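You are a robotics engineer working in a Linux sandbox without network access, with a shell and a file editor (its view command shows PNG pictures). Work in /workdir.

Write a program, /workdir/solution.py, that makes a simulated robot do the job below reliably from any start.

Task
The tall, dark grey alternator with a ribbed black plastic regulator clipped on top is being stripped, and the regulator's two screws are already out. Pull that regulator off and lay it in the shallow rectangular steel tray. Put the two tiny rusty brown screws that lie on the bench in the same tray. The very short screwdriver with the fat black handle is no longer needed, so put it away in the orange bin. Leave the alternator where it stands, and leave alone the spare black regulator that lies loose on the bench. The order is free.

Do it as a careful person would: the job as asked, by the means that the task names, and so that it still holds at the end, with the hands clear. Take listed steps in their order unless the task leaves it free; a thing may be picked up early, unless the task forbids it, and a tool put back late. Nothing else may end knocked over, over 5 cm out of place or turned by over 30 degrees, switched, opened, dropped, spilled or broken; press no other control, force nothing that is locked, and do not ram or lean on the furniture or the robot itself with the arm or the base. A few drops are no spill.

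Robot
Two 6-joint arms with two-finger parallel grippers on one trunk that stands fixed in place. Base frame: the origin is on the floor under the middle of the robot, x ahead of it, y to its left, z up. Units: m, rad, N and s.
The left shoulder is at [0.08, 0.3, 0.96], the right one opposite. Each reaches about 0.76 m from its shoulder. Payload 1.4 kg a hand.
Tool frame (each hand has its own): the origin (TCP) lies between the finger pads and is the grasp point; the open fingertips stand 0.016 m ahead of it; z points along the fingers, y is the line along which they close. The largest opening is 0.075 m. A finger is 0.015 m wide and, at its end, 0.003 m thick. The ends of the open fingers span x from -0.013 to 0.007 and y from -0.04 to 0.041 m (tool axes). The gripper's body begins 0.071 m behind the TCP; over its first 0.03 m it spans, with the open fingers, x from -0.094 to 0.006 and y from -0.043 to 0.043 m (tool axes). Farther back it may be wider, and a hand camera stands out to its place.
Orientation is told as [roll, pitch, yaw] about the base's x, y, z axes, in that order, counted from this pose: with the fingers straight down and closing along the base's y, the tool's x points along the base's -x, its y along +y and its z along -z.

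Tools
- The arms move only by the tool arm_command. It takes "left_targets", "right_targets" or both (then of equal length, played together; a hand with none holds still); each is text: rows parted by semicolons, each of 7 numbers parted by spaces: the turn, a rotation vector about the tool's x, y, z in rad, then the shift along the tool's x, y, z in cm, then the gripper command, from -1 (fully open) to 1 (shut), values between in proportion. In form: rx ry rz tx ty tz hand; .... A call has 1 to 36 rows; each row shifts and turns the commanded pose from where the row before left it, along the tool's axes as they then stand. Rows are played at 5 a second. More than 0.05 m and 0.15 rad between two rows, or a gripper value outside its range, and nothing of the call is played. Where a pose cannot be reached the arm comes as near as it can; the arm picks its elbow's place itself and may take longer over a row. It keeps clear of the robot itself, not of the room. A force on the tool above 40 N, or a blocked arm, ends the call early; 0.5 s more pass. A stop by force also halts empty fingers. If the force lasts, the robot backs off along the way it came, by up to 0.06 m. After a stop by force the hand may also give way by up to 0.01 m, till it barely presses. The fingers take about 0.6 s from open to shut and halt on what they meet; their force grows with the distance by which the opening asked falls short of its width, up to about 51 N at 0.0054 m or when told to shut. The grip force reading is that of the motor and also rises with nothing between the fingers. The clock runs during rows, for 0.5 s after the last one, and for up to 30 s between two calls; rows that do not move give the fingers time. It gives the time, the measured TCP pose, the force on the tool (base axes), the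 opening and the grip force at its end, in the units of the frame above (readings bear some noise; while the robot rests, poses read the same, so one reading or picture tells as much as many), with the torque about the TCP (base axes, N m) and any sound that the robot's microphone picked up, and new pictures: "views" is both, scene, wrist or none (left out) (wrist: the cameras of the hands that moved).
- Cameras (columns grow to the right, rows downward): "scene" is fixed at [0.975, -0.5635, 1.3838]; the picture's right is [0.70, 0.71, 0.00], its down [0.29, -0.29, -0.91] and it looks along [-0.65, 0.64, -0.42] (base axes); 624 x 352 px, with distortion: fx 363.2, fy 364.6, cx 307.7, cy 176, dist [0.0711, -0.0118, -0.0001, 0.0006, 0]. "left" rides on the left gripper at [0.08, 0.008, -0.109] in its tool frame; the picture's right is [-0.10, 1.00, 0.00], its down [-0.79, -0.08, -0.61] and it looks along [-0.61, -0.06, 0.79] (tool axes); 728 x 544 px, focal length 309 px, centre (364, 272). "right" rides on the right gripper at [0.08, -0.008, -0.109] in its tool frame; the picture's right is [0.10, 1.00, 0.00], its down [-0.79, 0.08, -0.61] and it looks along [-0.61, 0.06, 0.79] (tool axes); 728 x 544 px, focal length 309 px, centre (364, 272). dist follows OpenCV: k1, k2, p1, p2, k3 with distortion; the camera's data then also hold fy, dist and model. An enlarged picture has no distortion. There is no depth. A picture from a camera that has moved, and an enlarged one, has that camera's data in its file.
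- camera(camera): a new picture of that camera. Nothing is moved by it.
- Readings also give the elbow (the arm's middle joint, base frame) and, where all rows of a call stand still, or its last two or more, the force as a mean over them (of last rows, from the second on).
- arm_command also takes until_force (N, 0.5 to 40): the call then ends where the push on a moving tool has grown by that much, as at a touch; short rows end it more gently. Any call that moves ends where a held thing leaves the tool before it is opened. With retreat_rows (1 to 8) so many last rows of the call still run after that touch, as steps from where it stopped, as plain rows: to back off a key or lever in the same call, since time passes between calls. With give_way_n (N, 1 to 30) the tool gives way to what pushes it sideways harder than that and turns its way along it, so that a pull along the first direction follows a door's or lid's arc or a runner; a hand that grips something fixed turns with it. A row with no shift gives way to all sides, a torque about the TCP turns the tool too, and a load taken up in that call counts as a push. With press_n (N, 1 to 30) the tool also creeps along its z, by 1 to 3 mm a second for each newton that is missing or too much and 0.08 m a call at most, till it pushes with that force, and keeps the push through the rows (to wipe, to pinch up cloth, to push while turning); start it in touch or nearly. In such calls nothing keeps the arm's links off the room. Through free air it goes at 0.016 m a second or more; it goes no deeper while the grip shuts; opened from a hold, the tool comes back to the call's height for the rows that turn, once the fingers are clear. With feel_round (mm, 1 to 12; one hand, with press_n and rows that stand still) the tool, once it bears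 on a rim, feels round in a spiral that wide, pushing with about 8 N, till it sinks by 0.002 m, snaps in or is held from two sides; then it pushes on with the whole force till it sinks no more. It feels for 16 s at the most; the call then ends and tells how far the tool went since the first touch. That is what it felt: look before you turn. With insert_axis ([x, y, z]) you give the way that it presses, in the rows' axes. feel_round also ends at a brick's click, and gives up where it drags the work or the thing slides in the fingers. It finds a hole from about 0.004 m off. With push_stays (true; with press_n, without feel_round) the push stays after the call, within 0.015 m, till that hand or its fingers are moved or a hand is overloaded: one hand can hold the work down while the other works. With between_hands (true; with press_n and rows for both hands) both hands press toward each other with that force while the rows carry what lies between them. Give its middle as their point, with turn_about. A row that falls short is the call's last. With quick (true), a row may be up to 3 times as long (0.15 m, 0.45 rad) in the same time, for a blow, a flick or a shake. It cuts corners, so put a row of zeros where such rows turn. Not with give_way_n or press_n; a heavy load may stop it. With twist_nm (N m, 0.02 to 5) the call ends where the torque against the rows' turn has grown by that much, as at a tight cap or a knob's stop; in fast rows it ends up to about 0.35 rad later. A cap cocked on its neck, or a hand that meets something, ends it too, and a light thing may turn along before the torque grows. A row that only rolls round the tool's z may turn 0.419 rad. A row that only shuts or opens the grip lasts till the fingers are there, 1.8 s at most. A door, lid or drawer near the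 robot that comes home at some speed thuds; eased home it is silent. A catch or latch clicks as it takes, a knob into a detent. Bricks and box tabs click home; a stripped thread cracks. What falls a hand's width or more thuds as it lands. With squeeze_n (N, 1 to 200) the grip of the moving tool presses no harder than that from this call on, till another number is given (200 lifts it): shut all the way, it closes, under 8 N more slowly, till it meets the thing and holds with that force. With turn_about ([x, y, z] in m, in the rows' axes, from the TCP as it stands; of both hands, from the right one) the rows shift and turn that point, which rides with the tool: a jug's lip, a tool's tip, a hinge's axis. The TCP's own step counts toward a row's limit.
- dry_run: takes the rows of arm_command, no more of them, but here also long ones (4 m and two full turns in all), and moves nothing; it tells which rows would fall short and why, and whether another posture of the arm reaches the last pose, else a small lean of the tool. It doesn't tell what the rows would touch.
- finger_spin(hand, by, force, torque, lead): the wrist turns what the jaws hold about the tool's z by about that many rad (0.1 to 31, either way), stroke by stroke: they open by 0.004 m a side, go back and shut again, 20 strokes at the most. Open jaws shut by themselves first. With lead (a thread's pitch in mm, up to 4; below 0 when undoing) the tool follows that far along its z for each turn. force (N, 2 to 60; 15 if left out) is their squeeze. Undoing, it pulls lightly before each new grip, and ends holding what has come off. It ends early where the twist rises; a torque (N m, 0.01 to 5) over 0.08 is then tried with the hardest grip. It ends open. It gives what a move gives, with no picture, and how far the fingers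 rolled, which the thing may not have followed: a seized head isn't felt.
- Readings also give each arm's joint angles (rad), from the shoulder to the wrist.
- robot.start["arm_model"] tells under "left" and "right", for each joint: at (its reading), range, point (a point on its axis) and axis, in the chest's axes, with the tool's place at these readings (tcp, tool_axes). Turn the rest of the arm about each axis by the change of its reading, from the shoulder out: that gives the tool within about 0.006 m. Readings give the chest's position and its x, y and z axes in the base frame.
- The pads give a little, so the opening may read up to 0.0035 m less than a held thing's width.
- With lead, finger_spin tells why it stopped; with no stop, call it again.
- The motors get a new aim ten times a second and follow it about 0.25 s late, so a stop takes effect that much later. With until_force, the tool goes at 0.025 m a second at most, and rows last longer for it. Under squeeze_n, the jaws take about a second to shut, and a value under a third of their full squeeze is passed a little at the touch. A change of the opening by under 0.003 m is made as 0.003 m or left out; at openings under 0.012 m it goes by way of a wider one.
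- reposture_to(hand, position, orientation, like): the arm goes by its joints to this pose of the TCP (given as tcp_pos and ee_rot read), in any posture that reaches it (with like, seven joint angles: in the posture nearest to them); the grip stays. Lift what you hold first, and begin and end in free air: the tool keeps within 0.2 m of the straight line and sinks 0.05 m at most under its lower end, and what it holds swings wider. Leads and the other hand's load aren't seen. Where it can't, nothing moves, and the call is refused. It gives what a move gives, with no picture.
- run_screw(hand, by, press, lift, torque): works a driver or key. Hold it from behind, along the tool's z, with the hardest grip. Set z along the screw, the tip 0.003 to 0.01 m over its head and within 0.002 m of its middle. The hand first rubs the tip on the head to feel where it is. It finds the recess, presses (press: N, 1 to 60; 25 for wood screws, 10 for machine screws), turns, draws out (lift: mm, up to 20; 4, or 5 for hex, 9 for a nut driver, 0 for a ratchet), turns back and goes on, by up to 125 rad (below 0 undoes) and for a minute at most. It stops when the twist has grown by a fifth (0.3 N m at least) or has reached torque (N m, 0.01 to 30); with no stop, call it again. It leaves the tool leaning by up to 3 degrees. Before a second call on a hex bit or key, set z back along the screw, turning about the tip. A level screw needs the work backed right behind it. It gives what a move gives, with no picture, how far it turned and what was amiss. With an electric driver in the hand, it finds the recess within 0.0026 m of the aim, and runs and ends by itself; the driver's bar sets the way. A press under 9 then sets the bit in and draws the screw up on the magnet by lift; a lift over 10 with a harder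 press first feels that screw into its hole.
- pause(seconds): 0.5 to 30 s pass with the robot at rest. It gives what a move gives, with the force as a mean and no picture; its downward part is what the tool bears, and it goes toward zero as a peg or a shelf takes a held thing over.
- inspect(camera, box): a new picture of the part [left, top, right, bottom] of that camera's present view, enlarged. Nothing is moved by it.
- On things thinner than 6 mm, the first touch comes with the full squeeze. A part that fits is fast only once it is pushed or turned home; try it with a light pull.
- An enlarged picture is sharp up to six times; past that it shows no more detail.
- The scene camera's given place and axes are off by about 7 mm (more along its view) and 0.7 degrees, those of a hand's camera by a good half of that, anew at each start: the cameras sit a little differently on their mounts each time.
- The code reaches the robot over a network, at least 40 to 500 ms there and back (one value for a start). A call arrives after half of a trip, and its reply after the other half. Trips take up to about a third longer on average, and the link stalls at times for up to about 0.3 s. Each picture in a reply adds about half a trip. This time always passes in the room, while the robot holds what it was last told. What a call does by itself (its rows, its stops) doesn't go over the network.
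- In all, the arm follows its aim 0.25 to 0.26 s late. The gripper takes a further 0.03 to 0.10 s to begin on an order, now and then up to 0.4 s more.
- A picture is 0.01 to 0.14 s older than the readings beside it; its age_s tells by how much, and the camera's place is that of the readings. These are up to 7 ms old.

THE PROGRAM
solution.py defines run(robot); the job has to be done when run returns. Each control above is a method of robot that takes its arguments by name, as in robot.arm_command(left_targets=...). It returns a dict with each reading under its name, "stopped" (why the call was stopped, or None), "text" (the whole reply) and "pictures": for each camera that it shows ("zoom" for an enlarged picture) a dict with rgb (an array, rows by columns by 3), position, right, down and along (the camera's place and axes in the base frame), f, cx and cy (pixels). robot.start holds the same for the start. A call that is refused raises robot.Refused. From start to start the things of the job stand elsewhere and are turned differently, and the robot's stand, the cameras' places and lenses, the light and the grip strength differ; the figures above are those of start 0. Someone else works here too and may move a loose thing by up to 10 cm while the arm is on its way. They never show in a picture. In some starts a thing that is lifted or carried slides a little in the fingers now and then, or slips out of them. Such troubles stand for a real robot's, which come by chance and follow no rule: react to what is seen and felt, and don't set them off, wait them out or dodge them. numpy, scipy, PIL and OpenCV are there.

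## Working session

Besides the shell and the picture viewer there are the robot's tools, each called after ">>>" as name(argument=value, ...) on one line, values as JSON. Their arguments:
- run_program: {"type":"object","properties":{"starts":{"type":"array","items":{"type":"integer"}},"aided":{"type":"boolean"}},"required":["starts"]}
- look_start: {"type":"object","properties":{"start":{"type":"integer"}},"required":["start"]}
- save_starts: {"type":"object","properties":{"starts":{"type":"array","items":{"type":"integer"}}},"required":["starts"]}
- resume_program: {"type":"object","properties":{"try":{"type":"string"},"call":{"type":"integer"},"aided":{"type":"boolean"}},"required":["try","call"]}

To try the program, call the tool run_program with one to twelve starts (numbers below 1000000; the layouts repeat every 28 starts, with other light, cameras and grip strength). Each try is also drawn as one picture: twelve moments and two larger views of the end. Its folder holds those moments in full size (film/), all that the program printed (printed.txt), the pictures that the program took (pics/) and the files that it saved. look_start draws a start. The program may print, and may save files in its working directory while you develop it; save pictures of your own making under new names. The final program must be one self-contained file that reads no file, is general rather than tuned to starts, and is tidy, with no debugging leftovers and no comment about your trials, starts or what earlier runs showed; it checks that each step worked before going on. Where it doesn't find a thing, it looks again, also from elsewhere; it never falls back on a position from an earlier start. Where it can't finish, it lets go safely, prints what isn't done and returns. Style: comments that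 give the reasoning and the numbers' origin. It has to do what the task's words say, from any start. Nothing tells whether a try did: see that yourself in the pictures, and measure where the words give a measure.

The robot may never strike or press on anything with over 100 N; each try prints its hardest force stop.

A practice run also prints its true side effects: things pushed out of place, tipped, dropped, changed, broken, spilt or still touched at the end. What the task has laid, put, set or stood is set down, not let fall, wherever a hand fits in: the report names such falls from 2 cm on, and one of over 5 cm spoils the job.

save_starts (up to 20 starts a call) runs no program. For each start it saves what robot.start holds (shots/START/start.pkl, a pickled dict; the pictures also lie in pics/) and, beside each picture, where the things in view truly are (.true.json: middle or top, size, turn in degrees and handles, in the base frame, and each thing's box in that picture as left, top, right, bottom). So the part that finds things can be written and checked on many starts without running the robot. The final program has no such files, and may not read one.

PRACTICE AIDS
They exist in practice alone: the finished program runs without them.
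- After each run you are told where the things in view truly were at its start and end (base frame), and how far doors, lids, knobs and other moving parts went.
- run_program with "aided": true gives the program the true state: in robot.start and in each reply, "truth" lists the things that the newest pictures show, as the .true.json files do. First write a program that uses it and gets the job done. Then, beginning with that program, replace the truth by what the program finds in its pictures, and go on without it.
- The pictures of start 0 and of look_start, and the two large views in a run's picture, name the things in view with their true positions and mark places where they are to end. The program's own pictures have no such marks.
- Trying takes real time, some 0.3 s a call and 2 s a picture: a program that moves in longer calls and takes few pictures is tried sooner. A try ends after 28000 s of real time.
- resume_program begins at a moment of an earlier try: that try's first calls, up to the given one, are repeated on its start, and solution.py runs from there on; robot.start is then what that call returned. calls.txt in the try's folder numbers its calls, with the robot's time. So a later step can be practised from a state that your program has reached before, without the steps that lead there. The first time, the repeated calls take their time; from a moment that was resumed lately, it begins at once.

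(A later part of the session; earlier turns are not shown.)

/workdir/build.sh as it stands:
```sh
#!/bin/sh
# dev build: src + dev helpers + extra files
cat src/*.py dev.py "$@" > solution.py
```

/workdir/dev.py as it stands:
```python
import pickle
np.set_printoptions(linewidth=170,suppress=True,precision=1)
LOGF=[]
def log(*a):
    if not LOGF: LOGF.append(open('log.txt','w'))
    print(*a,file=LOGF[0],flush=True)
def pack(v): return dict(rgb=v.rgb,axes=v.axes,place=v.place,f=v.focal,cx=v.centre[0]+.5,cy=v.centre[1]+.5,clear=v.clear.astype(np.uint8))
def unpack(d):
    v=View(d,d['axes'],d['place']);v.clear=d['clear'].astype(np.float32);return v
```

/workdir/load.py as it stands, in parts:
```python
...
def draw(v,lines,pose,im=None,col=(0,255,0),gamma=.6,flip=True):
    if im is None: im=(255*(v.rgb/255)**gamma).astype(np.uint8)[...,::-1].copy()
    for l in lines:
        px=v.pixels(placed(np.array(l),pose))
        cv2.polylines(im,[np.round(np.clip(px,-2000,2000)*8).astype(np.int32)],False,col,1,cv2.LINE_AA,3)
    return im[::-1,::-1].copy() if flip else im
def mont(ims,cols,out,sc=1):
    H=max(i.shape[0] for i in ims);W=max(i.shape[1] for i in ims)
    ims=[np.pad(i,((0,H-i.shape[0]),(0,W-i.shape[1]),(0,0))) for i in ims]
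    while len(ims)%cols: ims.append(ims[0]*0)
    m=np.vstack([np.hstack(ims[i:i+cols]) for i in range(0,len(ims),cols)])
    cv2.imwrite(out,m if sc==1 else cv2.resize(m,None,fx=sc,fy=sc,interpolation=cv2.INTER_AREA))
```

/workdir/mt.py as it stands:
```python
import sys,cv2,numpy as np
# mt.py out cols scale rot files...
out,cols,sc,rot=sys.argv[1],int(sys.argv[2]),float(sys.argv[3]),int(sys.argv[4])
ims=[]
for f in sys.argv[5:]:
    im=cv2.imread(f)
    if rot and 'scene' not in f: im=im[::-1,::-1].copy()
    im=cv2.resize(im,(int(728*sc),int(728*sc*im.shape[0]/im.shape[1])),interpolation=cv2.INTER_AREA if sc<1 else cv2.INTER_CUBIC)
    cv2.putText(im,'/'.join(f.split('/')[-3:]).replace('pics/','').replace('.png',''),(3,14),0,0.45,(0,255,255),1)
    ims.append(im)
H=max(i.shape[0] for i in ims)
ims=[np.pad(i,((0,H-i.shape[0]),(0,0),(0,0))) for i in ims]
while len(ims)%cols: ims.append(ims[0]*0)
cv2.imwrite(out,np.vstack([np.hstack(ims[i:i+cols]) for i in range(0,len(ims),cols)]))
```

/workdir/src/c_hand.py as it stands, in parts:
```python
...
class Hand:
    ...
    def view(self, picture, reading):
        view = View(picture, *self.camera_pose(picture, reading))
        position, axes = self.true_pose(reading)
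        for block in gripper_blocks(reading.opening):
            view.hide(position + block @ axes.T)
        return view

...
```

```bash
cd /workdir && cat src/h_room.py src/i_job.py
```

```text
# ---------------------------------------------------------------- keeping clear

CLEAR = 0.012  # what the hand keeps from things on its way; it is some 4 mm off its path at worst


def gap_to(across, above):
    """Distance to an upright prism, from that to its footprint and the height over its top."""
    return np.hypot(np.maximum(across, 0), np.maximum(above, 0)) + np.minimum(np.maximum(across, above), 0)


def outside_box(points, pose, size):
    """How far points lie outside a rectangle on the bench; below 0 inside it."""
    return gap_to(*np.moveaxis(np.abs(in_frame(points, pose)[..., :2]) - np.divide(size, 2), -1, 0))


class Room:
    """The bench and the things on it that the hands have to keep clear of."""

    def __init__(self, bench_spots):
        self.bench = float(np.median(bench_spots[:, 2]))
        self.border = cv2.convexHull(bench_spots[:, :2].astype(np.float32))
        self.poses = {}  # where each thing was last seen
        self.posts = {}  # the upright cylinders that each takes up: x, y, radius, bottom, top

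    def inland(self, point):
        """How far a point is from the bench's edge; below 0 beyond it."""
        return cv2.pointPolygonTest(self.border, (float(point[0]), float(point[1])), True)

    def note(self, thing, pose):
        self.poses[thing] = pose
        self.posts[thing] = [(*placed([(x, y, 0)], pose)[0, :2], *size) for x, y, *size in thing.posts]

    def clearance(self, stance, shape):
        """The least gap between a hand in this stance (shape: points from its tips) and the things."""
        points = stance[:3] + shape @ tool_axes(stance).T
        height = points[:, 2] - self.bench
        gaps = [gap_to(np.hypot(points[:, 0] - x, points[:, 1] - y) - radius,
                       np.maximum(height - top, bottom - height))
                for posts in self.posts.values() for x, y, radius, bottom, top in posts]
        gaps += [gap_to(np.abs(outside_box(points, self.poses[box], box.size) + 0.0015) - 0.0015,
                        height - box.height) for box in (TRAY, BIN) if box in self.poses]
        gaps.append(np.where(shape[:, 2] < -0.08, height, 1))  # only the fingers go to the bench
        return min(gap.min() for gap in gaps)

    def best_stance(self, hands, options, shape, way_in):
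        """Of (cost, stance) options, one in the hands' reach with room all along the way in. A cost
        counts like so much less room."""
        best, top = None, -np.inf
        for cost, stance in sorted(options, key=lambda option: option[0]):
            if CLEAR - cost <= top:
                break
            path = np.linspace(stance, way_in(stance), 5)
            room = CLEAR if shape is None else min(CLEAR, *(self.clearance(s, shape) for s in path))
            if room > max(MM, top + cost) and all(h.reaches(s) for h in hands for s in path[[-1, 0]]):
                best, top = stance, room - cost
                debug = room
        if best is None:
            raise Trouble(f"the {hands[0].side} hand finds no room within its reach")
        log('  stance', hands[0].side, np.r_[best[:3] * 1e3, best[3:] / DEG], 'room %.1f' % (debug * 1e3))
        return best

    def route(self, hand, start, goal, shape, loaded):
        """Stances between which straight moves are clear, by an A* search on a lattice along the
        direct way. A load stays low and over the bench if it can, so that a slip does no harm."""
        needed = min(CLEAR, self.clearance(start, shape), self.clearance(goal, shape)) - 2 * MM

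        def count(a, b, spacing):  # a turn counts by how far it swings the hand's body
            return 1 + int(np.linalg.norm((b - a) * [1, 1, 1, 0.06, 0.1]) / spacing)

        def straight(a, b):
            path = np.linspace(a, b, 1 + count(a, b, 0.006))[1:-1]
            return all(self.clearance(stance, shape) > needed for stance in path)

        if straight(start, goal):
            return [goal]
        origin, end = (0, 0, 0, 0), (count(start, goal, 0.01), 0, 0, 0)
        across = unit(np.cross(UP, goal[:3] - start[:3] + 1e-6))
        steps = np.array([(goal - start) / end[0], [*0.01 * across, 0, 0], [0, 0, 0.01, 0, 0],
                          [0, 0, 0, 15 * DEG, 0]])
        queue, parents = [(0, 0, origin, None)], {}
        while end not in parents:
            if not queue or len(parents) > 15000:
                raise Trouble(f"the {hand.side} hand finds no clear way")
            _, cost, node, parent = heapq.heappop(queue)
            if node in parents:
                continue
            parents[node], stance = parent, start + node @ steps
            if node != origin and (stance[2] < min(start[2], goal[2]) - MM
                                   or self.clearance(stance, shape) < needed or not hand.motor_pose(stance)):
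                continue
            risk = max(0, stance[2] - max(start[2], goal[2])) + max(0, 0.02 - self.inland(stance))
            cost += 1 + loaded * risk / 0.01
            for move in np.r_[np.eye(4, dtype=int), -np.eye(4, dtype=int)]:
                new = node + move
                if 0 <= new[0] <= end[0]:  # the estimate is doubled, for speed
                    heapq.heappush(queue, (cost + 2 * np.abs(new - end).sum(), cost, tuple(new), node))
        nodes = [end]
        while nodes[0] != origin:
            nodes.insert(0, parents[nodes[0]])
        stances, corners = start + nodes @ steps, [0]
        while corners[-1] < len(nodes) - 1:
            corners.append(next(i for i in range(len(nodes) - 1, corners[-1], -1)
                                if i == corners[-1] + 1 or straight(stances[corners[-1]], stances[i])))
        log('  route', len(parents), len(corners) - 1)
        return list(stances[corners[1:]])

    def bare_bench(self, views, chart):
        """Where the chart shows bare bench: pale, grey and without lines, such as a lead's or the
        front edge's. Dirt has no direction and does not count."""
        colours, seen = chart.colours(views, self.bench)
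        colour = (colours * seen[..., None]).sum(0) / np.maximum(seen.sum(0), 1)[..., None]
        colour = cv2.GaussianBlur(colour.astype(np.float32), (0, 0), 2 * MM / chart.step)
        lines = cv2.GaussianBlur(chart.edges(views, self.bench), (0, 0), 3 * MM / chart.step)
        pale = colour.min(2) > np.maximum(0.7 * colour.max(2), 0.4 * np.percentile(colour, 85))
        return pale & (np.linalg.norm(lines, axis=2) < 0.27)


# ---------------------------------------------------------------- the job

WHOLE_BENCH = (0.25, -0.6), (0.8, 0.6)
# The alternator about the regulator's origin: foot, body with rectifier, cap, and the lug.
ALTERNATOR = np.array([(44.5, 0, 55, 0, 30), (44.5, 0, 76, 30, 148), (44.5, 0, 30, 30, 156),
                       (-39, -38.5, 13, 42, 62), (-24, -31, 15, 42, 62)]) * MM
REGULATOR.posts = ALTERNATOR


class Dropped(Trouble):
    pass


def bearing(hand, point):
    return np.arctan2(*(point[:2] - hand.chain.shoulder[:2])[::-1])


def moved_along(stance, before, now):
    """The stance that is to a thing's new pose what this one was to its old pose."""
    return np.r_[placed(in_frame(stance[:3], before), now)[0], stance[3] + now[3] - before[3], stance[4]]


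class Job:
    def __init__(self, robot):
        self.hands = [Hand(robot, side) for side in ("left", "right")]
        for hand in self.hands:
            hand.load = None

    def prepare(self):
        for hand in self.hands:
            hand.move(np.r_[0.33, hand.stance[1], hand.chain.points[1, 2] + 0.02, 0, 10 * DEG])
        shots = []
        for hand in self.hands:
            own = survey(hand)
            hand.find_fingers(own)
            hand.home = hand.stance
            shots += [(hand, *shot) for shot in own]
        self.room = Room(calibrate(self.hands, shots))
        log('bench %.4f' % self.room.bench)
        self.views = [hand.view(picture, reading) for hand, picture, reading in shots]
        for thing in (TRAY, BIN, REGULATOR, SCREWDRIVER):
            pose = thing.find(self.views, Chart(*WHOLE_BENCH, 2 * MM), self.room.bench)
            if pose is None:
                raise Trouble(f"the {thing.name} was not found")
            if thing in (TRAY, BIN):
                pose[3] = wrap(pose[3], np.pi)
            self.room.note(thing, pose)

    def nearer_hand(self, point):
        return min(self.hands, key=lambda hand: distance(hand.chain.shoulder, point[:3]))

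    def shape(self, hand, opening=0):
        points = gripper_points(max(opening, hand.reading.opening))
        return points if hand.load is None else np.r_[points, hand.load]

    def step(self, hand, stance, speed=0.12, **options):
        reply = hand.move(stance, speed, **options)
        log('   step', hand.side, np.r_[stance[:3] * 1e3, stance[3:] / DEG], (hand.stance - stance)[:3] * 1e3, '%.1f' % (hand.reading.opening * 1e3), hand.reading.force)
        self.check_hold(hand)
        return reply

    def check_hold(self, hand):
        if hand.load is not None and hand.reading.opening < 0.002:
            hand.load = None
            raise Dropped("it slipped out of the fingers")

    def travel(self, hand, goal):
        loaded = hand.load is not None
        for stance in self.room.route(hand, hand.stance, goal, self.shape(hand), loaded):
            self.step(hand, stance, 0.08 if loaded else 0.12)

    def sight(self, hand, thing):
        last = self.room.poses[thing]
        views = [hand.look()]
        if thing is REGULATOR:
            views = [hand.zoom(views[0], last[:3], 0.05)]
        pose = thing.find(views, Chart.around(last, 0.2, 2 * MM), self.room.bench, last)
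        if pose is None:
            raise Trouble(f"the {thing.name} is not to be seen")
        pose[3] = last[3] + wrap(pose[3] - last[3], np.pi if thing in (TRAY, BIN) else 2 * np.pi)
        self.room.note(thing, pose)
        return pose

    def approach(self, hand, thing, plan, way_in):
        for _ in range(5):
            before = self.room.poses[thing]
            stance = plan(before)
            self.travel(hand, way_in(stance))
            now = self.sight(hand, thing)
            if distance(before[:3], now[:3]) < 0.008 and abs(now[3] - before[3]) < 6 * DEG:
                return moved_along(stance, before, now)
        raise Trouble(f"the {thing.name} does not keep still")

    def go_in(self, hand, stance, way_in):
        start = way_in(stance)
        near = stance + (start - stance) * 0.008 / distance(start[:3], stance[:3])
        if distance(hand.stance[:2], start[:2]) > 0.004:
            self.step(hand, start, 0.04)
        self.step(hand, near, 0.04, until_force=18)
        miss = hand.creep(stance)
        self.check_hold(hand)
        return miss

    def grip(self, hand, points, widths, squeeze):
        hand.set_opening(0, squeeze_n=squeeze)
        hand.set_opening(0)
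        log('  grip %.1f' % (hand.reading.opening * 1e3), hand.reading.force)
        if not widths[0] < hand.reading.opening < widths[1]:
            raise Trouble(f"the fingers closed to {hand.reading.opening / MM:.1f} mm")
        stance = hand.stance
        hand.load, hand.grip_lean = (points - stance[:3]) @ tool_axes(stance), stance[4]

    def resting(self, hand, x, y, floor, heading, lean):
        """The stance in which the load rests on this floor."""
        stance = np.r_[x, y, 0, heading, lean]
        stance[2] = floor - (hand.load @ tool_axes(stance).T)[:, 2].min()
        return stance

    def let_go(self, hand, stance, way_in, spare):
        self.go_in(hand, stance, way_in)
        hand.set_opening(hand.reading.opening + spare)
        hand.load = None
        self.step(hand, way_in(stance), 0.05)

    def put_in(self, hand, box, spots, spare):
        """spots: cost, x, y, heading in the box's frame."""
        def way_in(stance):
            return raised(stance, box.height + CLEAR + 2 * MM)

        def plan(pose):
            options = [(cost + 0.012 * abs(lean - hand.grip_lean),
                        self.resting(hand, *placed([(x, y, 0)], pose)[0, :2], self.room.bench + FLOOR,
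                                     pose[3] + heading, lean))
                       for cost, x, y, heading in spots
                       for lean in hand.grip_lean - np.arange(-10, 31, 5) * DEG]
            return self.room.best_stance([hand], options, self.shape(hand, hand.reading.opening + spare), way_in)

        stance = self.approach(hand, box, plan, way_in)
        self.let_go(hand, stance, way_in, spare)
        return stance

    # ------------------------------------------------------------ screws

    def close_look_at_screw(self, hand, spot):
        view = hand.look()
        found = find_screws([hand.zoom(view, spot[:3], 0.03)], Chart.around(spot, 0.035, 0.4 * MM), self.room.bench)
        return min(found, key=lambda s: distance(s, spot), default=None)

    def screw(self, spot, number, others):
        hand = self.nearer_hand(self.room.poses[TRAY])
        self.room.posts["screws"] = [(*s[:2], 0.006, 0, 0.013) for s in others]
        hand.set_opening(0.024)

        def way_in(stance):
            return backed_off(stance, 0.03)

        def stance_for(spot, heading, lean):
            return backed_off(np.r_[spot[:2], self.room.bench + 0.009, heading, lean], -0.007 / np.cos(lean))

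        radial = bearing(hand, spot)
        options = [(0.004 * abs(turned) + 0.006 * lean, stance_for(spot, radial + turned, lean))
                   for turned, lean in grid(np.arange(-70, 71, 10), np.arange(15, 46, 5)) * DEG]
        stance = self.room.best_stance([hand], options, self.shape(hand), way_in)
        self.travel(hand, way_in(stance))
        spot = self.close_look_at_screw(hand, spot)
        stance = stance_for(spot, *stance[3:])
        self.go_in(hand, stance, way_in)
        spot2 = self.close_look_at_screw(hand, spot)
        log('  final', None if spot2 is None else (stance_for(spot2, *stance[3:]) - hand.stance)[:3] @ turn([0, 0, stance[3]]) * 1e3)
        self.grip(hand, spot[:3] + grid((-0.005, 0.005), (-0.005, 0.005), (-0.008, 0.004)), (0.002, 0.014), 20)
        hand.zoom(hand.look(), spot[:3], 0.02)
        self.step(hand, raised(stance, 0.012), 0.04)
        side = 1 if number else -1
        spots = [(0.1 * abs(x + 0.045) + 0.1 * abs(y - side * 0.022) + 0.004 * abs(heading - 0.2), x, y, heading)
                 for x, y, heading in grid((-0.05, -0.045, -0.04), side * np.array([0.018, 0.022, 0.026]), np.arange(-20, 41, 10) * DEG)]
        stance = self.put_in(hand, TRAY, spots, 0.012)
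        return self.close_look_at_screw(hand, stance[:4] * [1, 1, 1, 0])

    def screws(self):
        spots = find_screws(self.views, Chart(*WHOLE_BENCH, MM), self.room.bench)[:2]
        spots.sort(key=lambda s: s[1])
        for i in range(2):
            new = self.screw(spots[i], i, [spots[1 - i]])
            if new is not None:
                spots[i] = new
        self.room.posts["screws"] = [(*s[:2], 0.006, 0, 0.016) for s in spots]

    # ------------------------------------------------------------ screwdriver

    def pick_screwdriver(self, hand):
        hand.set_opening(0.044)

        def way_in(stance):
            return backed_off(stance, 0.04)

        def plan(pose):
            options = [(0.01 * abs(lean - 30 * DEG) + 0.2 * abs(x),
                        backed_off(np.r_[placed([(x, 0, 0)], pose)[0], wrap(pose[3] + flip), lean], -0.008 / np.cos(lean)))
                       for x, flip, lean in grid((-0.012, -0.006, 0), (0, np.pi), np.arange(20, 49, 4) * DEG)]
            return self.room.best_stance([hand], options, self.shape(hand), way_in)

        stance = self.approach(hand, SCREWDRIVER, plan, way_in)
        self.go_in(hand, stance, way_in)
        body = np.r_[filled(wedge((-31, 30, -13, 13, -16), (-31, 30, -13, 13, 16)), 8), [(x, 0, 0) for x in range(34, 60, 4)]] * MM
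        self.grip(hand, placed(body, self.room.poses[SCREWDRIVER]), (0.021, 0.036), 30)
        hand.held_at = hand.stance, self.room.poses[SCREWDRIVER]
        hand.look()
        self.step(hand, way_in(stance), 0.05)

    def pass_screwdriver(self, giver, taker):
        chart = Chart((0.3, -0.2), (0.62, 0.2), 2 * MM)
        bare = self.room.bare_bench(self.views, chart)
        footprint = grid(np.arange(-18, 32, 3), np.arange(-24, 25, 3), (0,)) * MM
        options = []
        for heading in np.arange(-50, 51, 10) * DEG:
            covered = 1 - chart.correlate(bare, placed(footprint, [0, 0, 0, heading]), 1 / len(footprint))
            for i, j in np.argwhere(covered[::2, ::2] < 0.08) * 2:
                x, y = chart.xy[i, j]
                inland = self.room.inland((x, y))
                if inland > 0.022 and all(outside_box(np.r_[x, y, 0], self.room.poses[b], b.size) > 0 for b in (TRAY, BIN)):
                    options += [(0.05 * covered[i, j] + 0.002 * abs(heading) + 0.2 * max(0, 0.04 - inland) + 0.01 * abs(lean - giver.grip_lean) + 0.05 * distance((x, y), self.room.poses[BIN][:2]),
                                 self.resting(giver, x, y, self.room.bench, heading, lean))
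                                for lean in np.array([32, 38, 44]) * DEG]
        log('  options', len(options))

        def way_in(stance):
            return backed_off(stance, 0.035)

        stance = self.room.best_stance([giver, taker], options, self.shape(giver, 0.044), way_in)
        self.travel(giver, way_in(stance))
        self.let_go(giver, stance, way_in, 0.014)
        held, pose = giver.held_at
        self.room.note(SCREWDRIVER, np.r_[moved_along(np.r_[pose, 0], held[:4] * [1, 1, 0, 1], stance[:4] * [1, 1, 0, 1])][:4])
        self.sight(giver, SCREWDRIVER)
        self.step(giver, raised(way_in(stance), 0.02))
        self.travel(giver, giver.home)

    def screwdriver(self):
        giver, taker = self.nearer_hand(self.room.poses[SCREWDRIVER]), self.nearer_hand(self.room.poses[BIN])
        if giver is not taker:
            self.travel(taker, taker.home)
            self.pick_screwdriver(giver)
            self.pass_screwdriver(giver, taker)
        self.pick_screwdriver(taker)
        spots = [(0.02 * abs(x + 0.02), x, 0, 0) for x in np.arange(-0.04, 0.021, 0.005)]
        self.put_in(taker, BIN, spots, 0.008)
        taker.look()

    # ------------------------------------------------------------ regulator

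    def regulator(self):
        hand = self.nearer_hand(self.room.poses[TRAY])
        hand.set_opening(0.058)

        def way_in(stance):
            return raised(stance, 0.035)

        def plan(pose):
            options = [(0.01 * lean, np.r_[placed([(0.008, 0, -0.010)], pose)[0], wrap(pose[3], np.pi), lean])
                       for lean in np.arange(36, 72, 2) * DEG]
            return self.room.best_stance([hand], options, None, way_in)

        stance = self.approach(hand, REGULATOR, plan, way_in)
        self.go_in(hand, stance, way_in)
        pose = self.room.poses[REGULATOR]
        hand.zoom(hand.look(), pose[:3], 0.04)
        body = np.r_[filled(wedge((-28, 58, -14, 14, -16), (-28, 58, -14, 14, 0)), 8), grid((19, 29), (-31, 31), (-16, -12))] * MM
        self.grip(hand, placed(body, pose), (0.034, 0.046), 200)
        for rise in np.arange(4, 36, 4) * MM:
            self.step(hand, raised(stance, rise), 0.02)
        hand.zoom(hand.look(), pose[:3] + [0, 0, 0.02], 0.05)
        self.step(hand, way_in(stance), 0.03)
        spots = [(0.1 * abs(x - 0.005) + 0.1 * abs(y) + 0.01 * abs(heading), x, y, heading)
                 for x, y, heading in grid(np.arange(-0.01, 0.016, 0.005), (-0.006, 0, 0.006), np.arange(-10, 21, 10) * DEG)]
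        self.put_in(hand, TRAY, spots, 0.012)
        hand.look()


def run(robot):
    job = Job(robot)
    job.prepare()
    for task in (job.screws, job.screwdriver, job.regulator):
        log('==', task.__name__)
        try:
            task()
        except Trouble as trouble:
            print(task.__name__, trouble)
            log('TROUBLE', trouble)
            break
    else:
        for hand in job.hands:
            job.travel(hand, hand.home)
```

```bash
cd /workdir && ./build.sh && python3 -c "import solution" && echo ok
```

```text
ok
```

>>> run_program(starts=[28])

```text
start 28: the program crashed; ended at 38 s after 18 calls; force stops 0; side effects: none; picture: runs/010_start28/film.png
truly, at the start (base frame, m): worn regulator middle [0.548, 0.036, 1.022], turned -78.0 degrees; regulator screw middle [0.463, -0.066, 0.886], turned -129.0 degrees; steel parts tray middle [0.56, -0.125, 0.891], turned 0.0 degrees; regulator screw middle [0.452, -0.028, 0.886], turned 103.0 degrees; stubby screwdriver middle [0.595, 0.237, 0.896], turned -90.0 degrees; orange parts bin middle [0.54, -0.25, 0.915], turned 0.0 degrees; red test lead middle [0.451, 0.185, 0.831]; red tool tin middle [0.521, 0.413, 0.892], turned -19.0 degrees; red test probe middle [0.484, 0.151, 0.885], turned -22.0 degrees; black test lead middle [0.451, 0.154, 0.806]; multimeter dial middle [0.603, 0.312, 0.915], turned to 0.0 degrees (shut -100.0, open 100.0); digital multimeter middle [0.612, 0.313, 0.901], turned -86.0 degrees; red tin lid middle [0.541, 0.469, 0.892], turned to 180.0 degrees (shut 0.0, open 180.0); black test probe middle [0.519, 0.089, 0.885], turned -26.0 degrees; cross-peen hammer middle [0.51, -0.535, 0.894], turned -102.0 degrees; spare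 regulator middle [0.637, 0.166, 0.894], turned -138.0 degrees
truly, at the end (base frame, m): worn regulator middle [0.548, 0.036, 1.022], turned -78.0 degrees; steel parts tray top [0.56, -0.125, 0.883], turned 0.0 degrees; regulator screw middle [0.463, -0.066, 0.886], turned -129.0 degrees; steel parts tray middle [0.56, -0.125, 0.891], turned 0.0 degrees; regulator screw middle [0.452, -0.028, 0.886], turned 103.0 degrees; stubby screwdriver middle [0.595, 0.237, 0.896], turned -90.0 degrees; orange parts bin middle [0.54, -0.25, 0.915], turned 0.0 degrees; red tool tin middle [0.521, 0.413, 0.892], turned -19.0 degrees; red test probe middle [0.484, 0.151, 0.885], turned -22.0 degrees; cross-peen hammer middle [0.51, -0.535, 0.894], turned -102.0 degrees; red test lead middle [0.451, 0.185, 0.831]; multimeter dial middle [0.603, 0.312, 0.915], turned to 0.0 degrees (shut -100.0, open 100.0); red tin lid middle [0.541, 0.469, 0.892], turned to 180.0 degrees (shut 0.0, open 180.0); digital multimeter middle [0.612, 0.313, 0.901], turned -86.0 degrees; black test lead middle [0.451, 0.154, 0.806]; wrench socket middle [0.687, 0.263, 1.07], turned to 0.0 degrees (shut 0.0, open 360.0)
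truly, parts that move: multimeter dial turns from -100 (shut) to 100 (open) degrees: 0 at the start, 0 to 0 on the way, 0 at the end; red tin lid turns from 0 (shut) to 180 (open) degrees: 180 at the start, 180 to 180 on the way, 180 at the end; small bench drawer slides from 0 (shut) to 320 (open) mm: 0 at the start, 0 to 0 on the way, 0 at the end; wrench socket turns from 0 (shut) to 360 (open) degrees: 0 at the start, 0 to 0 on the way, 0 at the end; yellow hold button slides from 0 (shut) to 2 (open) mm: -0 at the start, -0 to -0 on the way, -0 at the end; wrench trigger slides from 0 (shut) to 7 (open) mm: -0 at the start, -0 to -0 on the way, -0 at the end; wrench direction switch slides from -3 (shut) to 3 (open) mm: -3 at the start, -3 to -3 on the way, -3 at the end
Traceback (most recent call last):
  File "solution.py", line 1195, in run
    job.prepare()
    ~~~~~~~~~~~^^
  File "solution.py", line 958, in prepare
    raise Trouble(f"the {thing.name} was not found")
<run_path>.Trouble: the screwdriver was not found
```

```bash
cd /workdir && cat runs/010_start28/log.txt; ls runs/010_start28 runs/010_start28/pics | head -60; cat t1.py; cat dry.py
```

```text
calibrated 805 0.29
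bench 0.8764
  find tray 14 0.39 [ 560.  -122.5  897.4] 0.0 | 0.22 [ 533.8 -122.5  897.4] -0.5 | 0.22 [ 580.  -122.5  897.4] 0.5
  find bin 14 0.29 [ 540.5 -247.7  946.4] -0.2 | 0.17 [ 477.5 -247.5  946.4] -0.5 | 0.14 [ 491.5 -248.5  946.4] 0.2
  find regulator 14 0.23 [ 538.3   35.  1017.2] 9.7 | 0.07 [ 307.   291.3 1017.5] 269.0 | 0.06 [ 705.8 -291.5 1018.1] 158.5
  find screwdriver 14 0.21 [620.  168.  892.4] 116.7 | 0.08 [383.3 557.3 892.4] 268.6 | -0.04 [582.3 408.  892.4] 330.4
runs/010_start28:
calls.txt
film
film.png
log.txt
pics
printed.txt
solution.py

runs/010_start28/pics:
000_left.json
000_left.png
000_right.json
000_right.png
000_scene.json
000_scene.png
003_left.json
003_left.png
004_left.json
004_left.png
006_left.json
006_left.png
007_left.json
007_left.png
008_left.json
008_left.png
010_left.json
010_left.png
011_left.json
011_left.png
014_right.json
014_right.png
015_right.json
015_right.png
016_right.json
016_right.png
018_right.json
018_right.png
019_right.json
019_right.png
020_right.json
020_right.png
022_right.json
022_right.png
exec(open('load.py').read())
OFF={28:(0,0),3:(.05,.05),2:(-.05,0),4:(-.05,-.05),6:(.05,0),10:(-.05,.05)}
SC={28:[(.463,-.066),(.452,-.028)],3:[(.505,-.032),(.52,0)],2:[(.401,-.165),(.42,-.05)],4:[(.403,-.118),(.401,-.184)],6:[(.506,-.082),(.513,-.113)],10:[(.415,-.067),(.401,.037)]}
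for f in sorted(glob.glob('runs/00[89]_*/data.pkl')):
    s=int(f.split('start')[1].split('/')[0])
    D=pickle.load(open(f,'rb'));S=[unpack(v) for v in D['survey']];o=np.array(OFF[s])
    C=Chart((.25,-.6),(.8,.6),2*MM);print(f)
    for n,M,t in(('tray',TRAY,(.56,-.125)),('bin',BIN,(.54,-.25)),('reg',REGULATOR,(.5315,.033)),('drv',SCREWDRIVER,(.581,.237))):
        if len(sys.argv)>1 and n not in sys.argv: continue
        t0=time.time();M.find(S,C,D['bench']);c=M.debug
        print(' ',n,'%.1fs'%(time.time()-t0),' | '.join('%.2f %s %.1f %.0f'%(r,np.round((p[:2]-o-t)*1e3),(p[2]-D['bench'])*1e3,wrap(p[3])/DEG) for p,r in c[:3]))
    t0=time.time();find_screws(S,Chart((.25,-.5),(.75,.5),MM),D['bench'])
    print('  scr %.1fs'%(time.time()-t0),' | '.join('%.2f n%d %s'%(r,n,np.round(min((p-t for t in SC[s]),key=np.linalg.norm)*1e3)) for p,r,n in find_screws.debug[:5]))
# offline check of planning with a kinematic stand-in for the robot
exec(open('load.py').read())
def setup(f,s):
    D=pickle.load(open(f,'rb'));rb=fake(s);job=Job(rb);P=D['points']
    job.room=Room(P[on_bench(P,MM)]);job.views=[unpack(v) for v in D['survey']]
    for t in (TRAY,BIN,REGULATOR,SCREWDRIVER):
        p=t.find(job.views,Chart(*WHOLE_BENCH,2*MM),job.room.bench)
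        if t in(TRAY,BIN): p[3]=wrap(p[3],np.pi)
        job.room.note(t,p)
    for h,m in zip(job.hands,(-1,1)):
        h.home=np.r_[.35,-.3*m,1.07,0,22*DEG];h.move(h.home)
    return job
def move(self,stance,speed=0,**o):
    ax=tool_axes(stance);a=self.chain.inverse(stance[:3]-ax@TIP,ax,self.reading.angles)
    if a is None: raise Trouble('no reach')
    self.reading.angles=a;self._st=np.array(stance);return {'stopped':None}
Hand.move=move;Hand.stance=property(lambda s:s._st);Hand.creep=lambda s,st:move(s,st)
def so(s,o,**k): s.reading.opening=o if o else W[0]
Hand.set_opening=so;Hand.look=lambda s:None;Hand.zoom=lambda *a:None
Job.sight=lambda s,h,t:s.room.poses[t];Job.close_look_at_screw=lambda s,h,sp:sp
W=[0]
if __name__=='__main__':
  s=int(sys.argv[1]);job=setup(f'runs/009_start{s}/data.pkl',s)
  for w,t in((.009,job.screws),(.026,job.screwdriver),(.04,job.regulator)):
    W[0]=w;t0=time.time();print('==',t.__name__);t();print(time.time()-t0)
```

```bash
cd /workdir && cat runs/010_start28/calls.txt | cut -c1-150; python3 mt.py v/a.png 4 0.5 1 runs/010_start28/pics/0[01][1-9]_left.png runs/010_start28/pics/010_left.png
```

```text
1 1.8 s arm_command
2 3.4 s arm_command
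3 5.0 s arm_command
4 6.8 s arm_command
5 8.8 s arm_command
6 10.8 s arm_command
7 12.9 s arm_command
8 14.9 s arm_command
9 16.7 s arm_command
10 20.1 s arm_command
11 22.3 s arm_command
12 24.2 s arm_command
13 26.2 s arm_command
14 28.2 s arm_command
15 30.2 s arm_command
16 32.2 s arm_command
17 34.0 s arm_command
18 37.6 s arm_command
```

View /workdir/v/a.png

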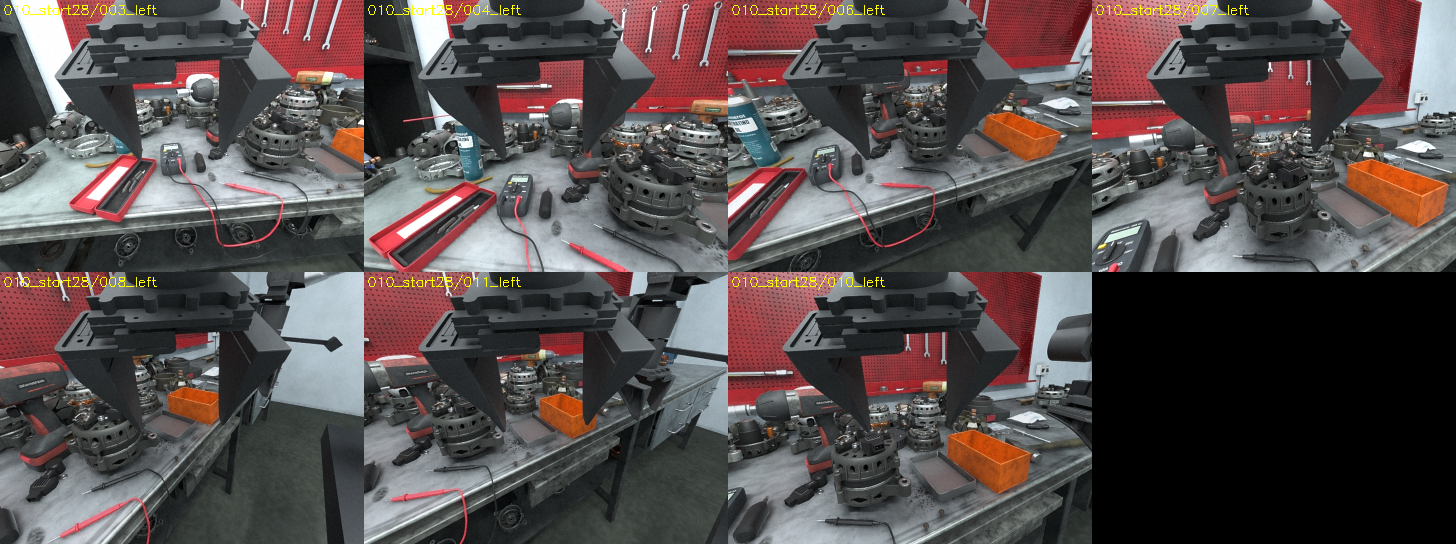

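```bash
cd /workdir && cat >> dev.py <<'EOF'
def _dev():
    n=[0]
    def wrap_(name):
        f=getattr(Hand,name)
        def g(self,*a,**k):
            v=f(self,*a,**k);n[0]+=1
            pickle.dump(pack(v),open('%s%02d.pkl'%(name,n[0]),'wb'));log('   %s%02d'%(name,n[0]),self.side);return v
        setattr(Hand,name,g)
    wrap_('look');wrap_('zoom')
    c=calibrate
    def cal(hands,shots):
        P=c(hands,shots)
        pickle.dump(dict(points=P,bench=float(np.median(P[:,2])),survey=[pack(h.view(p,r)) for h,p,r in shots]),open('data.pkl','wb'));return P
    globals()['calibrate']=cal
if __name__!='__main__': _dev()
EOF
./build.sh
```

```text
(no output)
```

>>> run_program(starts=[28])

```text
start 28: the program ran to its end; ended at 170 s after 99 calls; force stops 0; side effects: none; picture: runs/011_start28/film.png
truly, at the start (base frame, m): worn regulator middle [0.548, 0.036, 1.022], turned -78.0 degrees; regulator screw middle [0.463, -0.066, 0.886], turned -129.0 degrees; steel parts tray middle [0.56, -0.125, 0.891], turned 0.0 degrees; regulator screw middle [0.452, -0.028, 0.886], turned 103.0 degrees; stubby screwdriver middle [0.595, 0.237, 0.896], turned -90.0 degrees; orange parts bin middle [0.54, -0.25, 0.915], turned 0.0 degrees; red test lead middle [0.451, 0.185, 0.831]; red tool tin middle [0.521, 0.413, 0.892], turned -19.0 degrees; red test probe middle [0.484, 0.151, 0.885], turned -22.0 degrees; black test lead middle [0.451, 0.154, 0.806]; multimeter dial middle [0.603, 0.312, 0.915], turned to 0.0 degrees (shut -100.0, open 100.0); digital multimeter middle [0.612, 0.313, 0.901], turned -86.0 degrees; red tin lid middle [0.541, 0.469, 0.892], turned to 180.0 degrees (shut 0.0, open 180.0); black test probe middle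 [0.519, 0.089, 0.885], turned -26.0 degrees; cross-peen hammer middle [0.51, -0.535, 0.894], turned -102.0 degrees; spare regulator middle [0.637, 0.166, 0.894], turned -138.0 degrees
truly, at the end (base frame, m): worn regulator middle [0.548, 0.036, 1.022], turned -78.0 degrees; steel parts tray top [0.56, -0.124, 0.883], turned 0.0 degrees; regulator screw middle [0.513, -0.143, 0.89], turned -110.0 degrees; steel parts tray middle [0.56, -0.124, 0.891], turned 0.0 degrees; regulator screw middle [0.515, -0.107, 0.89], turned 79.0 degrees; stubby screwdriver middle [0.473, -0.045, 0.896], turned -99.0 degrees; orange parts bin middle [0.54, -0.25, 0.915], turned 0.0 degrees; black test probe middle [0.519, 0.089, 0.885], turned -26.0 degrees; dirty alternator middle [0.575, 0.042, 0.956], turned -78.0 degrees; red test probe middle [0.484, 0.151, 0.885], turned -22.0 degrees; black test lead middle [0.451, 0.154, 0.806]; red test lead middle [0.451, 0.185, 0.831]; vented cover middle [0.689, -0.005, 0.891], turned -82.0 degrees; spare regulator middle [0.637, 0.166, 0.894], turned -138.0 degrees; cross-peen hammer middle [0.51, -0.535, 0.894], turned -102.0 degrees; small bench drawer middle [0.594, -0.225, 0.753], slid to 0.0 (shut 0.0, open 0.32)
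truly, parts that move: multimeter dial turns from -100 (shut) to 100 (open) degrees: 0 at the start, 0 to 0 on the way, 0 at the end; red tin lid turns from 0 (shut) to 180 (open) degrees: 180 at the start, 180 to 180 on the way, 180 at the end; small bench drawer slides from 0 (shut) to 320 (open) mm: 0 at the start, 0 to 0 on the way, 0 at the end; wrench socket turns from 0 (shut) to 360 (open) degrees: 0 at the start, 0 to 0 on the way, 0 at the end; yellow hold button slides from 0 (shut) to 2 (open) mm: -0 at the start, -0 to -0 on the way, -0 at the end; wrench trigger slides from 0 (shut) to 7 (open) mm: -0 at the start, -0 to -0 on the way, -0 at the end; wrench direction switch slides from -3 (shut) to 3 (open) mm: -3 at the start, -3 to -3 on the way, -3 at the end; battery release button slides from 0 (shut) to 2 (open) mm: -0 at the start, -0 to -0 on the way, -0 at the end
screwdriver the screwdriver is not to be seen
```

```bash
cd /workdir && cat runs/011_start28/log.txt | cut -c1-190
```

```text
calibrated 782 0.27
bench 0.8758
  find tray 14 0.40 [ 560.3 -123.   896.8] 0.0 | 0.23 [ 534.8 -123.2  896.8] -0.5 | 0.22 [ 582.3 -123.2  896.8] 0.5
  find bin 14 0.28 [ 540.8 -248.2  945.8] 0.0 | 0.18 [ 475.8 -249.   945.8] 0.0 | 0.14 [ 491.  -249.5  945.8] -0.8
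  find regulator 14 0.24 [ 536.5   36.3 1018.3] 11.2 | 0.09 [ 320.5 -325.5 1020.5] 274.2 | 0.07 [ 626.5  433.5 1026. ] 220.8
  find screwdriver 14 0.79 [584.5 241.3 891.8] 0.0 | 0.20 [621.5 170.8 891.8] 303.1 | -0.05 [584.3 409.5 891.8] 332.6
== screws
  screws 14 0.89 [454. -24.] | 0.88 [464. -63.] | 0.34 [ 553. -396.] | 0.28 [329. 211.]
  stance right [465.8 -63.6 877.8 -19.6  15. ] room 11.6
   step right [458.5 -61.  906.8 -19.6  15. ] [-0.2  0.3  2.9] 24.2 [-8.5 -6.8 -3.2]
   look01 right
   zoom02 right
  screws 1 0.88 [461.8 -64.4] | 0.72 [453.4 -28.4] | 0.18 [491.  -39.6] | 0.04 [499. -58.]
   step right [461.6 -64.3 885.5 -19.6  15. ] [0.3 4.2 5.1] 24.2 [4.6 2.5 3. ]
   creep [  1.7  -4.9 -12.8] [-0.7 -2.8 -4.9] [4.6 2.5 3. ]
   creep [ 0.2  1.1 -7.6] [-0.7 -1.4 -3.7] [0.9 0.9 1.3]
   creep [-0.3  0.8 -3.5] [-0.6 -1.6 -5. ] [0.8 0.7 1.3]
   creep [-0.6  0.6 -0.4] [-1.3 -0.8 -5.1] [-3.8 -2.7  1.6]
   look03 right
   zoom04 right
  screws 1 0.51 [457.6 -63.4] | 0.40 [454.  -29.8] | 0.06 [494.  -67.8] | 0.02 [496.8 -87.4]
  final [-5.1 -0.1 -0.4]
  grip 8.5 [-3.7 -1.8  0.9]
   look05 right
   zoom06 right
   step right [463.6 -65.  889.8 -19.6  15. ] [ 1.3 -0.9  3.1] 8.5 [-5.4 -3.5 -2. ]
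  stance right [ 515.3 -141.   881.3    0.    15.2] room 8.9
  route 27 3
   step right [475.  -80.9 907.6 -15.8  15.2] [-0.2  0.3 -1.2] 8.5 [-10.   -5.   -3.2]
   step right [ 500.1 -118.5  919.3   -5.9   15.2] [0.8 0.4 2.3] 8.5 [-5.4 -2.4 -1.2]
   step right [ 515.3 -141.   916.3   -0.    15.2] [ 0.5 -0.2  3.5] 8.5 [1.5 1.2 1.4]
   look07 right
  find tray 1 0.48 [ 560.3 -124.   896.8] -0.8 | 0.48 [ 560.3 -124.   896.8] -0.8 | 0.36 [ 546.  -124.   896.8] -1.5
   step right [ 515.  -141.4  889.3   -0.8   15.2] [1.6 0.7 4.1] 8.5 [2.4 1.  2.1]
   creep [ -1.6  -0.7 -12.1] [-1.7  0.1 -3.9] [2.4 1.  2.1]
   creep [ 0.5  0.1 -3.9] [-1.4  0.2 -0.7] [2.6 1.7 0.6]
   creep [ 0.9  0.2 -0.8] [-0.6  0.4 -1. ] [3.1 1.6 1.2]
   step right [ 515.  -141.4  916.3   -0.8   15.2] [1.2 0.4 2.9] 20.4 [-5.9 -1.8 -2. ]
   look08 right
   zoom09 right
  screws 1 0.80 [ 515.2 -140.4] | 0.03 [ 495.6 -176.4] | 0.03 [ 532.  -170.8] | 0.01 [ 531.6 -152.4]
  stance right [456.7 -22.1 877.8  35.   25. ] room 12.0
   step right [446.3 -29.4 905.   35.   25. ] [ 1.3 -2.3 -5. ] 23.5 [ 0.6  0.2 -0.9]
   look10 right
   zoom11 right
  screws 1 0.91 [452.6 -24.6] | 0.04 [422.6 -43. ] | 0.03 [439.8 -59. ] | 0.03 [488.6 -45.8]
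   step right [452.5 -24.7 885.   35.   25. ] [ 2.7 -1.2  6.8] 23.5 [-0.1  1.1  1.7]
   creep [  0.1   3.1 -14. ] [-1.7  0.4 -6.5] [-0.1  1.1  1.7]
   creep [ 1.6  1.5 -9. ] [-0.4  1.6 -3.9] [-2.5 -2.3  0.5]
   creep [-0.8 -0.8 -5.3] [-1.3  0.6 -5.5] [-1.5 -2.1  0.2]
   creep [-0.5 -0.9 -2. ] [-1.8 -0.3 -6. ] [0.4 1.6 2.8]
   creep [-0.6 -0.9 -1.9] [-2.6 -0.7 -7.6] [2.6 0.9 4.1]
   creep [-0.4 -0.8 -1.4] [-2.9 -1.6 -8.9] [2.4 1.6 5. ]
   creep [-0.5 -0.9 -1.6] [-4.  -1.6 -9.1] [2.9 2.6 4.8]
   creep [-0.6 -1.  -1.5] [-4.6 -2.2 -9. ] [3.3 1.7 4.2]
   look12 right
   zoom13 right
  screws 1 0.86 [450.8 -25.2] | 0.11 [424.   -3.6] | 0.09 [487.6 -44. ] | 0.05 [449.6 -59.6]
  final [-2.9  0.1 -1.5]
  grip 8.5 [2.9 1.4 4. ]
   look14 right
   zoom15 right
   step right [455.3 -22.7 889.8  35.   25. ] [-0.2  2.8  1.9] 8.5 [-2.  -1.8 -0.1]
  stance right [ 520.5 -105.5  882.2    9.2   26.2] room 10.1
  route 46 2
   step right [490.8 -83.  918.7  17.8  26. ] [-3.1  2.7 -9. ] 8.5 [-2.5 -1.2 -2.2]
   step right [ 520.5 -105.5  917.2    9.2   26.2] [-2.1  2.6  1.7] 8.5 [-4.9 -1.4 -1.7]
   look16 right
  find tray 1 0.50 [ 560.5 -123.2  896.8] -0.3 | 0.50 [ 560.5 -123.2  896.8] -0.2 | 0.28 [ 544.3 -123.   896.8] 0.0
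   step right [ 520.6 -105.1  890.2    9.7   26.2] [0.1 3.1 7. ] 8.5 [0.5 0.6 2. ]
   creep [ -0.1  -3.1 -15. ] [-0.2 -1.8 -6.8] [0.5 0.6 2. ]
   creep [ 1.4 -1.7 -9.3] [ 0.8 -3.  -3.8] [4.6 2.1 2.9]
   creep [-1.4  2.2 -7.6] [-0.4 -1.  -6.7] [3.5 1.4 1.8]
   creep [-1.6  2.1 -5.5] [-1.6 -0.  -6.9] [-0.1  0.4  2. ]
   creep [-1.   1.8 -2.6] [-2.   0.5 -6.1] [ 0.  -0.9  1.4]
   creep [-0.2  0.6 -0.4] [-2.1  0.6 -6.9] [2.9 1.1 2.2]
   step right [ 520.6 -105.1  917.2    9.7   26.2] [ 0.2  0.1 -2.3] 20.4 [-3.5 -0.8 -2.3]
   look17 right
   zoom18 right
  screws 1 0.38 [509.6 -70.9] | 0.32 [ 508.  -107.7] | 0.11 [ 504.8 -140.1] | 0.08 [532.8 -70.5]
== screwdriver
   step right [ 349.6 -299.  1069.4   -0.2   22. ] [ 1.7 -0.9 -2.7] 20.4 [4.8 1.8 2.1]
  stance left [588.8 241.3 883.8   0.   28. ] room 12.0
   step left [570.  241.3 919.1   0.   28. ] [-6.8  3.5  0.4] 44.0 [-11.    2.5  -3.5]
   look19 left
  find screwdriver 1 0.67 [583.  242.  891.8] -1.1 | 0.67 [582.5 242.  891.8] 359.2 | 0.20 [616.  180.  891.8] 303.6
   step left [568.5 242.3 919.1  -1.1  28. ] [-0.5  2.4  1.4] 44.0 [ 1.7 -0.1  1.6]
   step left [583.5 242.  890.9  -1.1  28. ] [-3.5  0.9  3.7] 44.0 [-3.1  0.3 -0.6]
   creep [  7.3  -1.  -10.7] [ 3.6 -1.2 -3.2] [-3.1  0.3 -0.6]
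   creep [ 1.5 -0.1 -3.6] [ 3.2 -0.8 -2.1] [-7.6  0.6 -0.8]
   creep [ 0.1  0.1 -1.5] [ 3.1 -0.8 -3.2] [-6.4  1.5  0.1]
   creep [-0.8  0.2  0.3] [ 2.3 -0.2 -2.8] [-9.9  2.2 -0.9]
  grip 26.2 [-6.8  0.7  0.7]
   look20 left
   step left [568.5 242.3 919.1  -1.1  28. ] [ 2.2  1.5 -9.1] 26.2 [ 4.9 -0.8 -0.1]
  options 13581
  stance left [472.  -40.  894.2 -10.   44. ] room 12.0
  route 3209 3
   step left [457.6 110.5 915.2 -50.9  36.5] [ 0.7  4.6 -7.6] 26.2 [ 5.4 -1.8  0.9]
   step left [445.6   8.3 918.2 -53.8  41.9] [ 0.3  3.9 -0.1] 26.2 [-5.4  3.3 -1.2]
   step left [448.1 -35.8 919.4 -10.   44. ] [-0.4  2.4  0. ] 26.2 [-6.   8.7 -2.5]
   step left [466.5 -39.  900.  -10.   44. ] [-7.2  0.5 -1.9] 26.2 [-6.7  7.3 -1.7]
   creep [12.7 -1.5 -3.9] [ 6.1 -1.8  1.9] [-6.7  7.3 -1.7]
   creep [ 8.5 -0.9 -0.4] [ 5.1 -2.   2. ] [-6.5  6.5 -1.7]
   creep [ 3.8  0.6 -0.5] [ 4.4 -1.3  1.5] [-4.6  5.3 -1.5]
   creep [ 0.3 -0.7  0.4] [ 4.3 -2.   1.9] [-6.1  7.7 -2.3]
   step left [448.1 -35.8 919.4 -10.   44. ] [ 4.7 -1.7 -4.6] 40.2 [ 5.5 -5.7 -0.8]
   look21 left
  find screwdriver 1 0.37 [455.7 -36.  891.8] 171.9 | -0.01 [510.4  32.5 891.8] 161.6 | -0.09 [428.7 -32.3 891.8] 351.7
TROUBLE the screwdriver is not to be seen
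```

View /workdir/runs/011_start28/film.png

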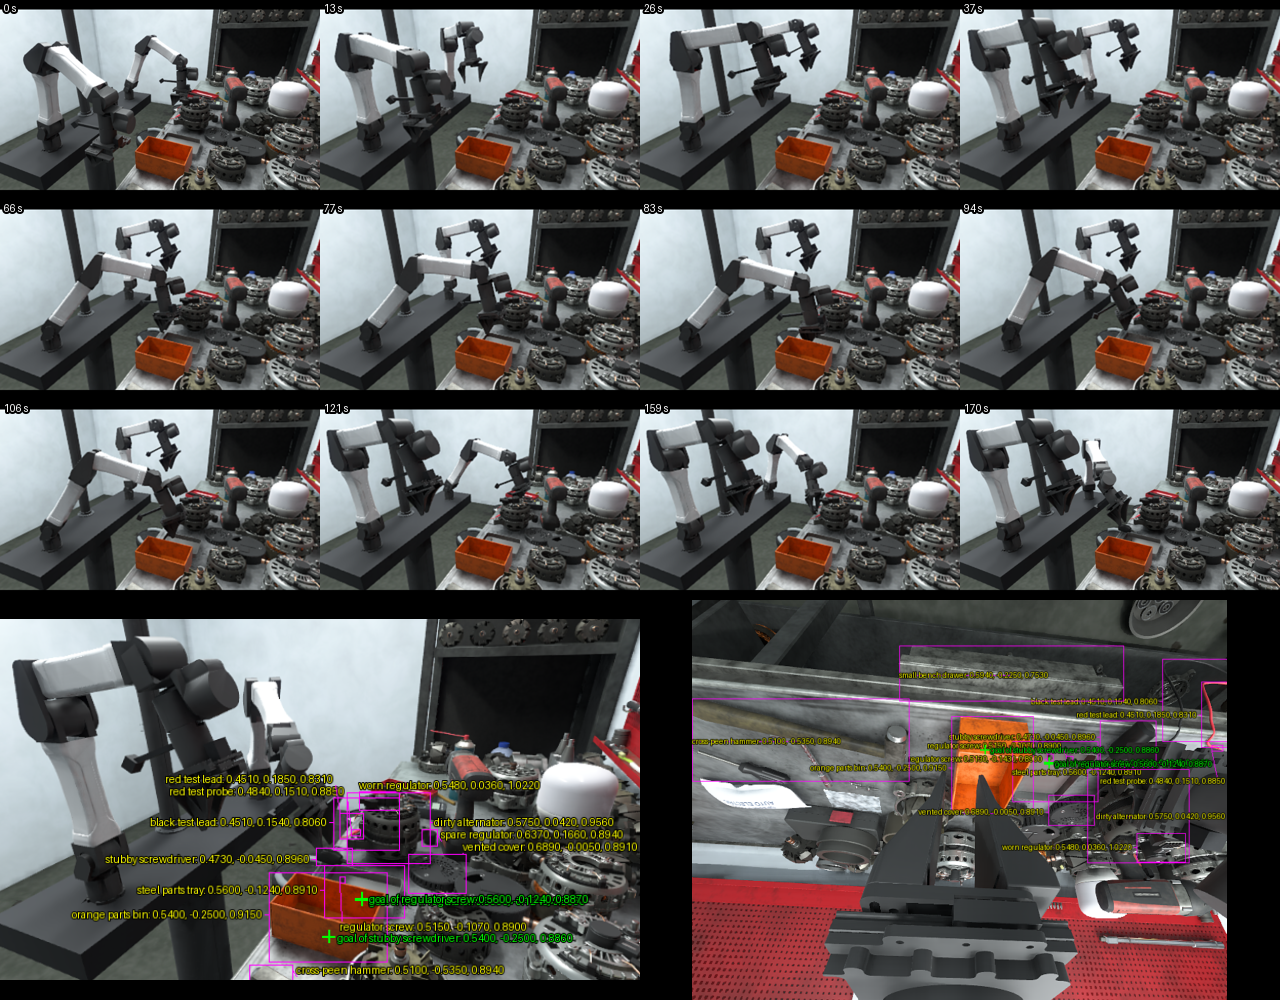

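```bash
cd /workdir && cat > sv.py <<'EOF'
# sv.py run cols scale names... : montage of saved views
exec(open('load.py').read())
run=glob.glob('runs/%s_*'%sys.argv[1])[0];ims=[]
for n in sys.argv[4:]:
    f=glob.glob(f'{run}/*{n}.pkl')[0];v=unpack(pickle.load(open(f,'rb')))
    im=draw(v,[],None,gamma=.75);im=cv2.resize(im,(728,544));cv2.putText(im,f.split('/')[-1],(5,25),0,.9,(0,255,255),2);ims.append(im)
mont(ims,int(sys.argv[2]),'v/a.png',float(sys.argv[3]))
EOF
python3 sv.py 011 4 0.55 02 04 06 09 11 13 15 18 19 20 21 16
```

```text
(no output)
```

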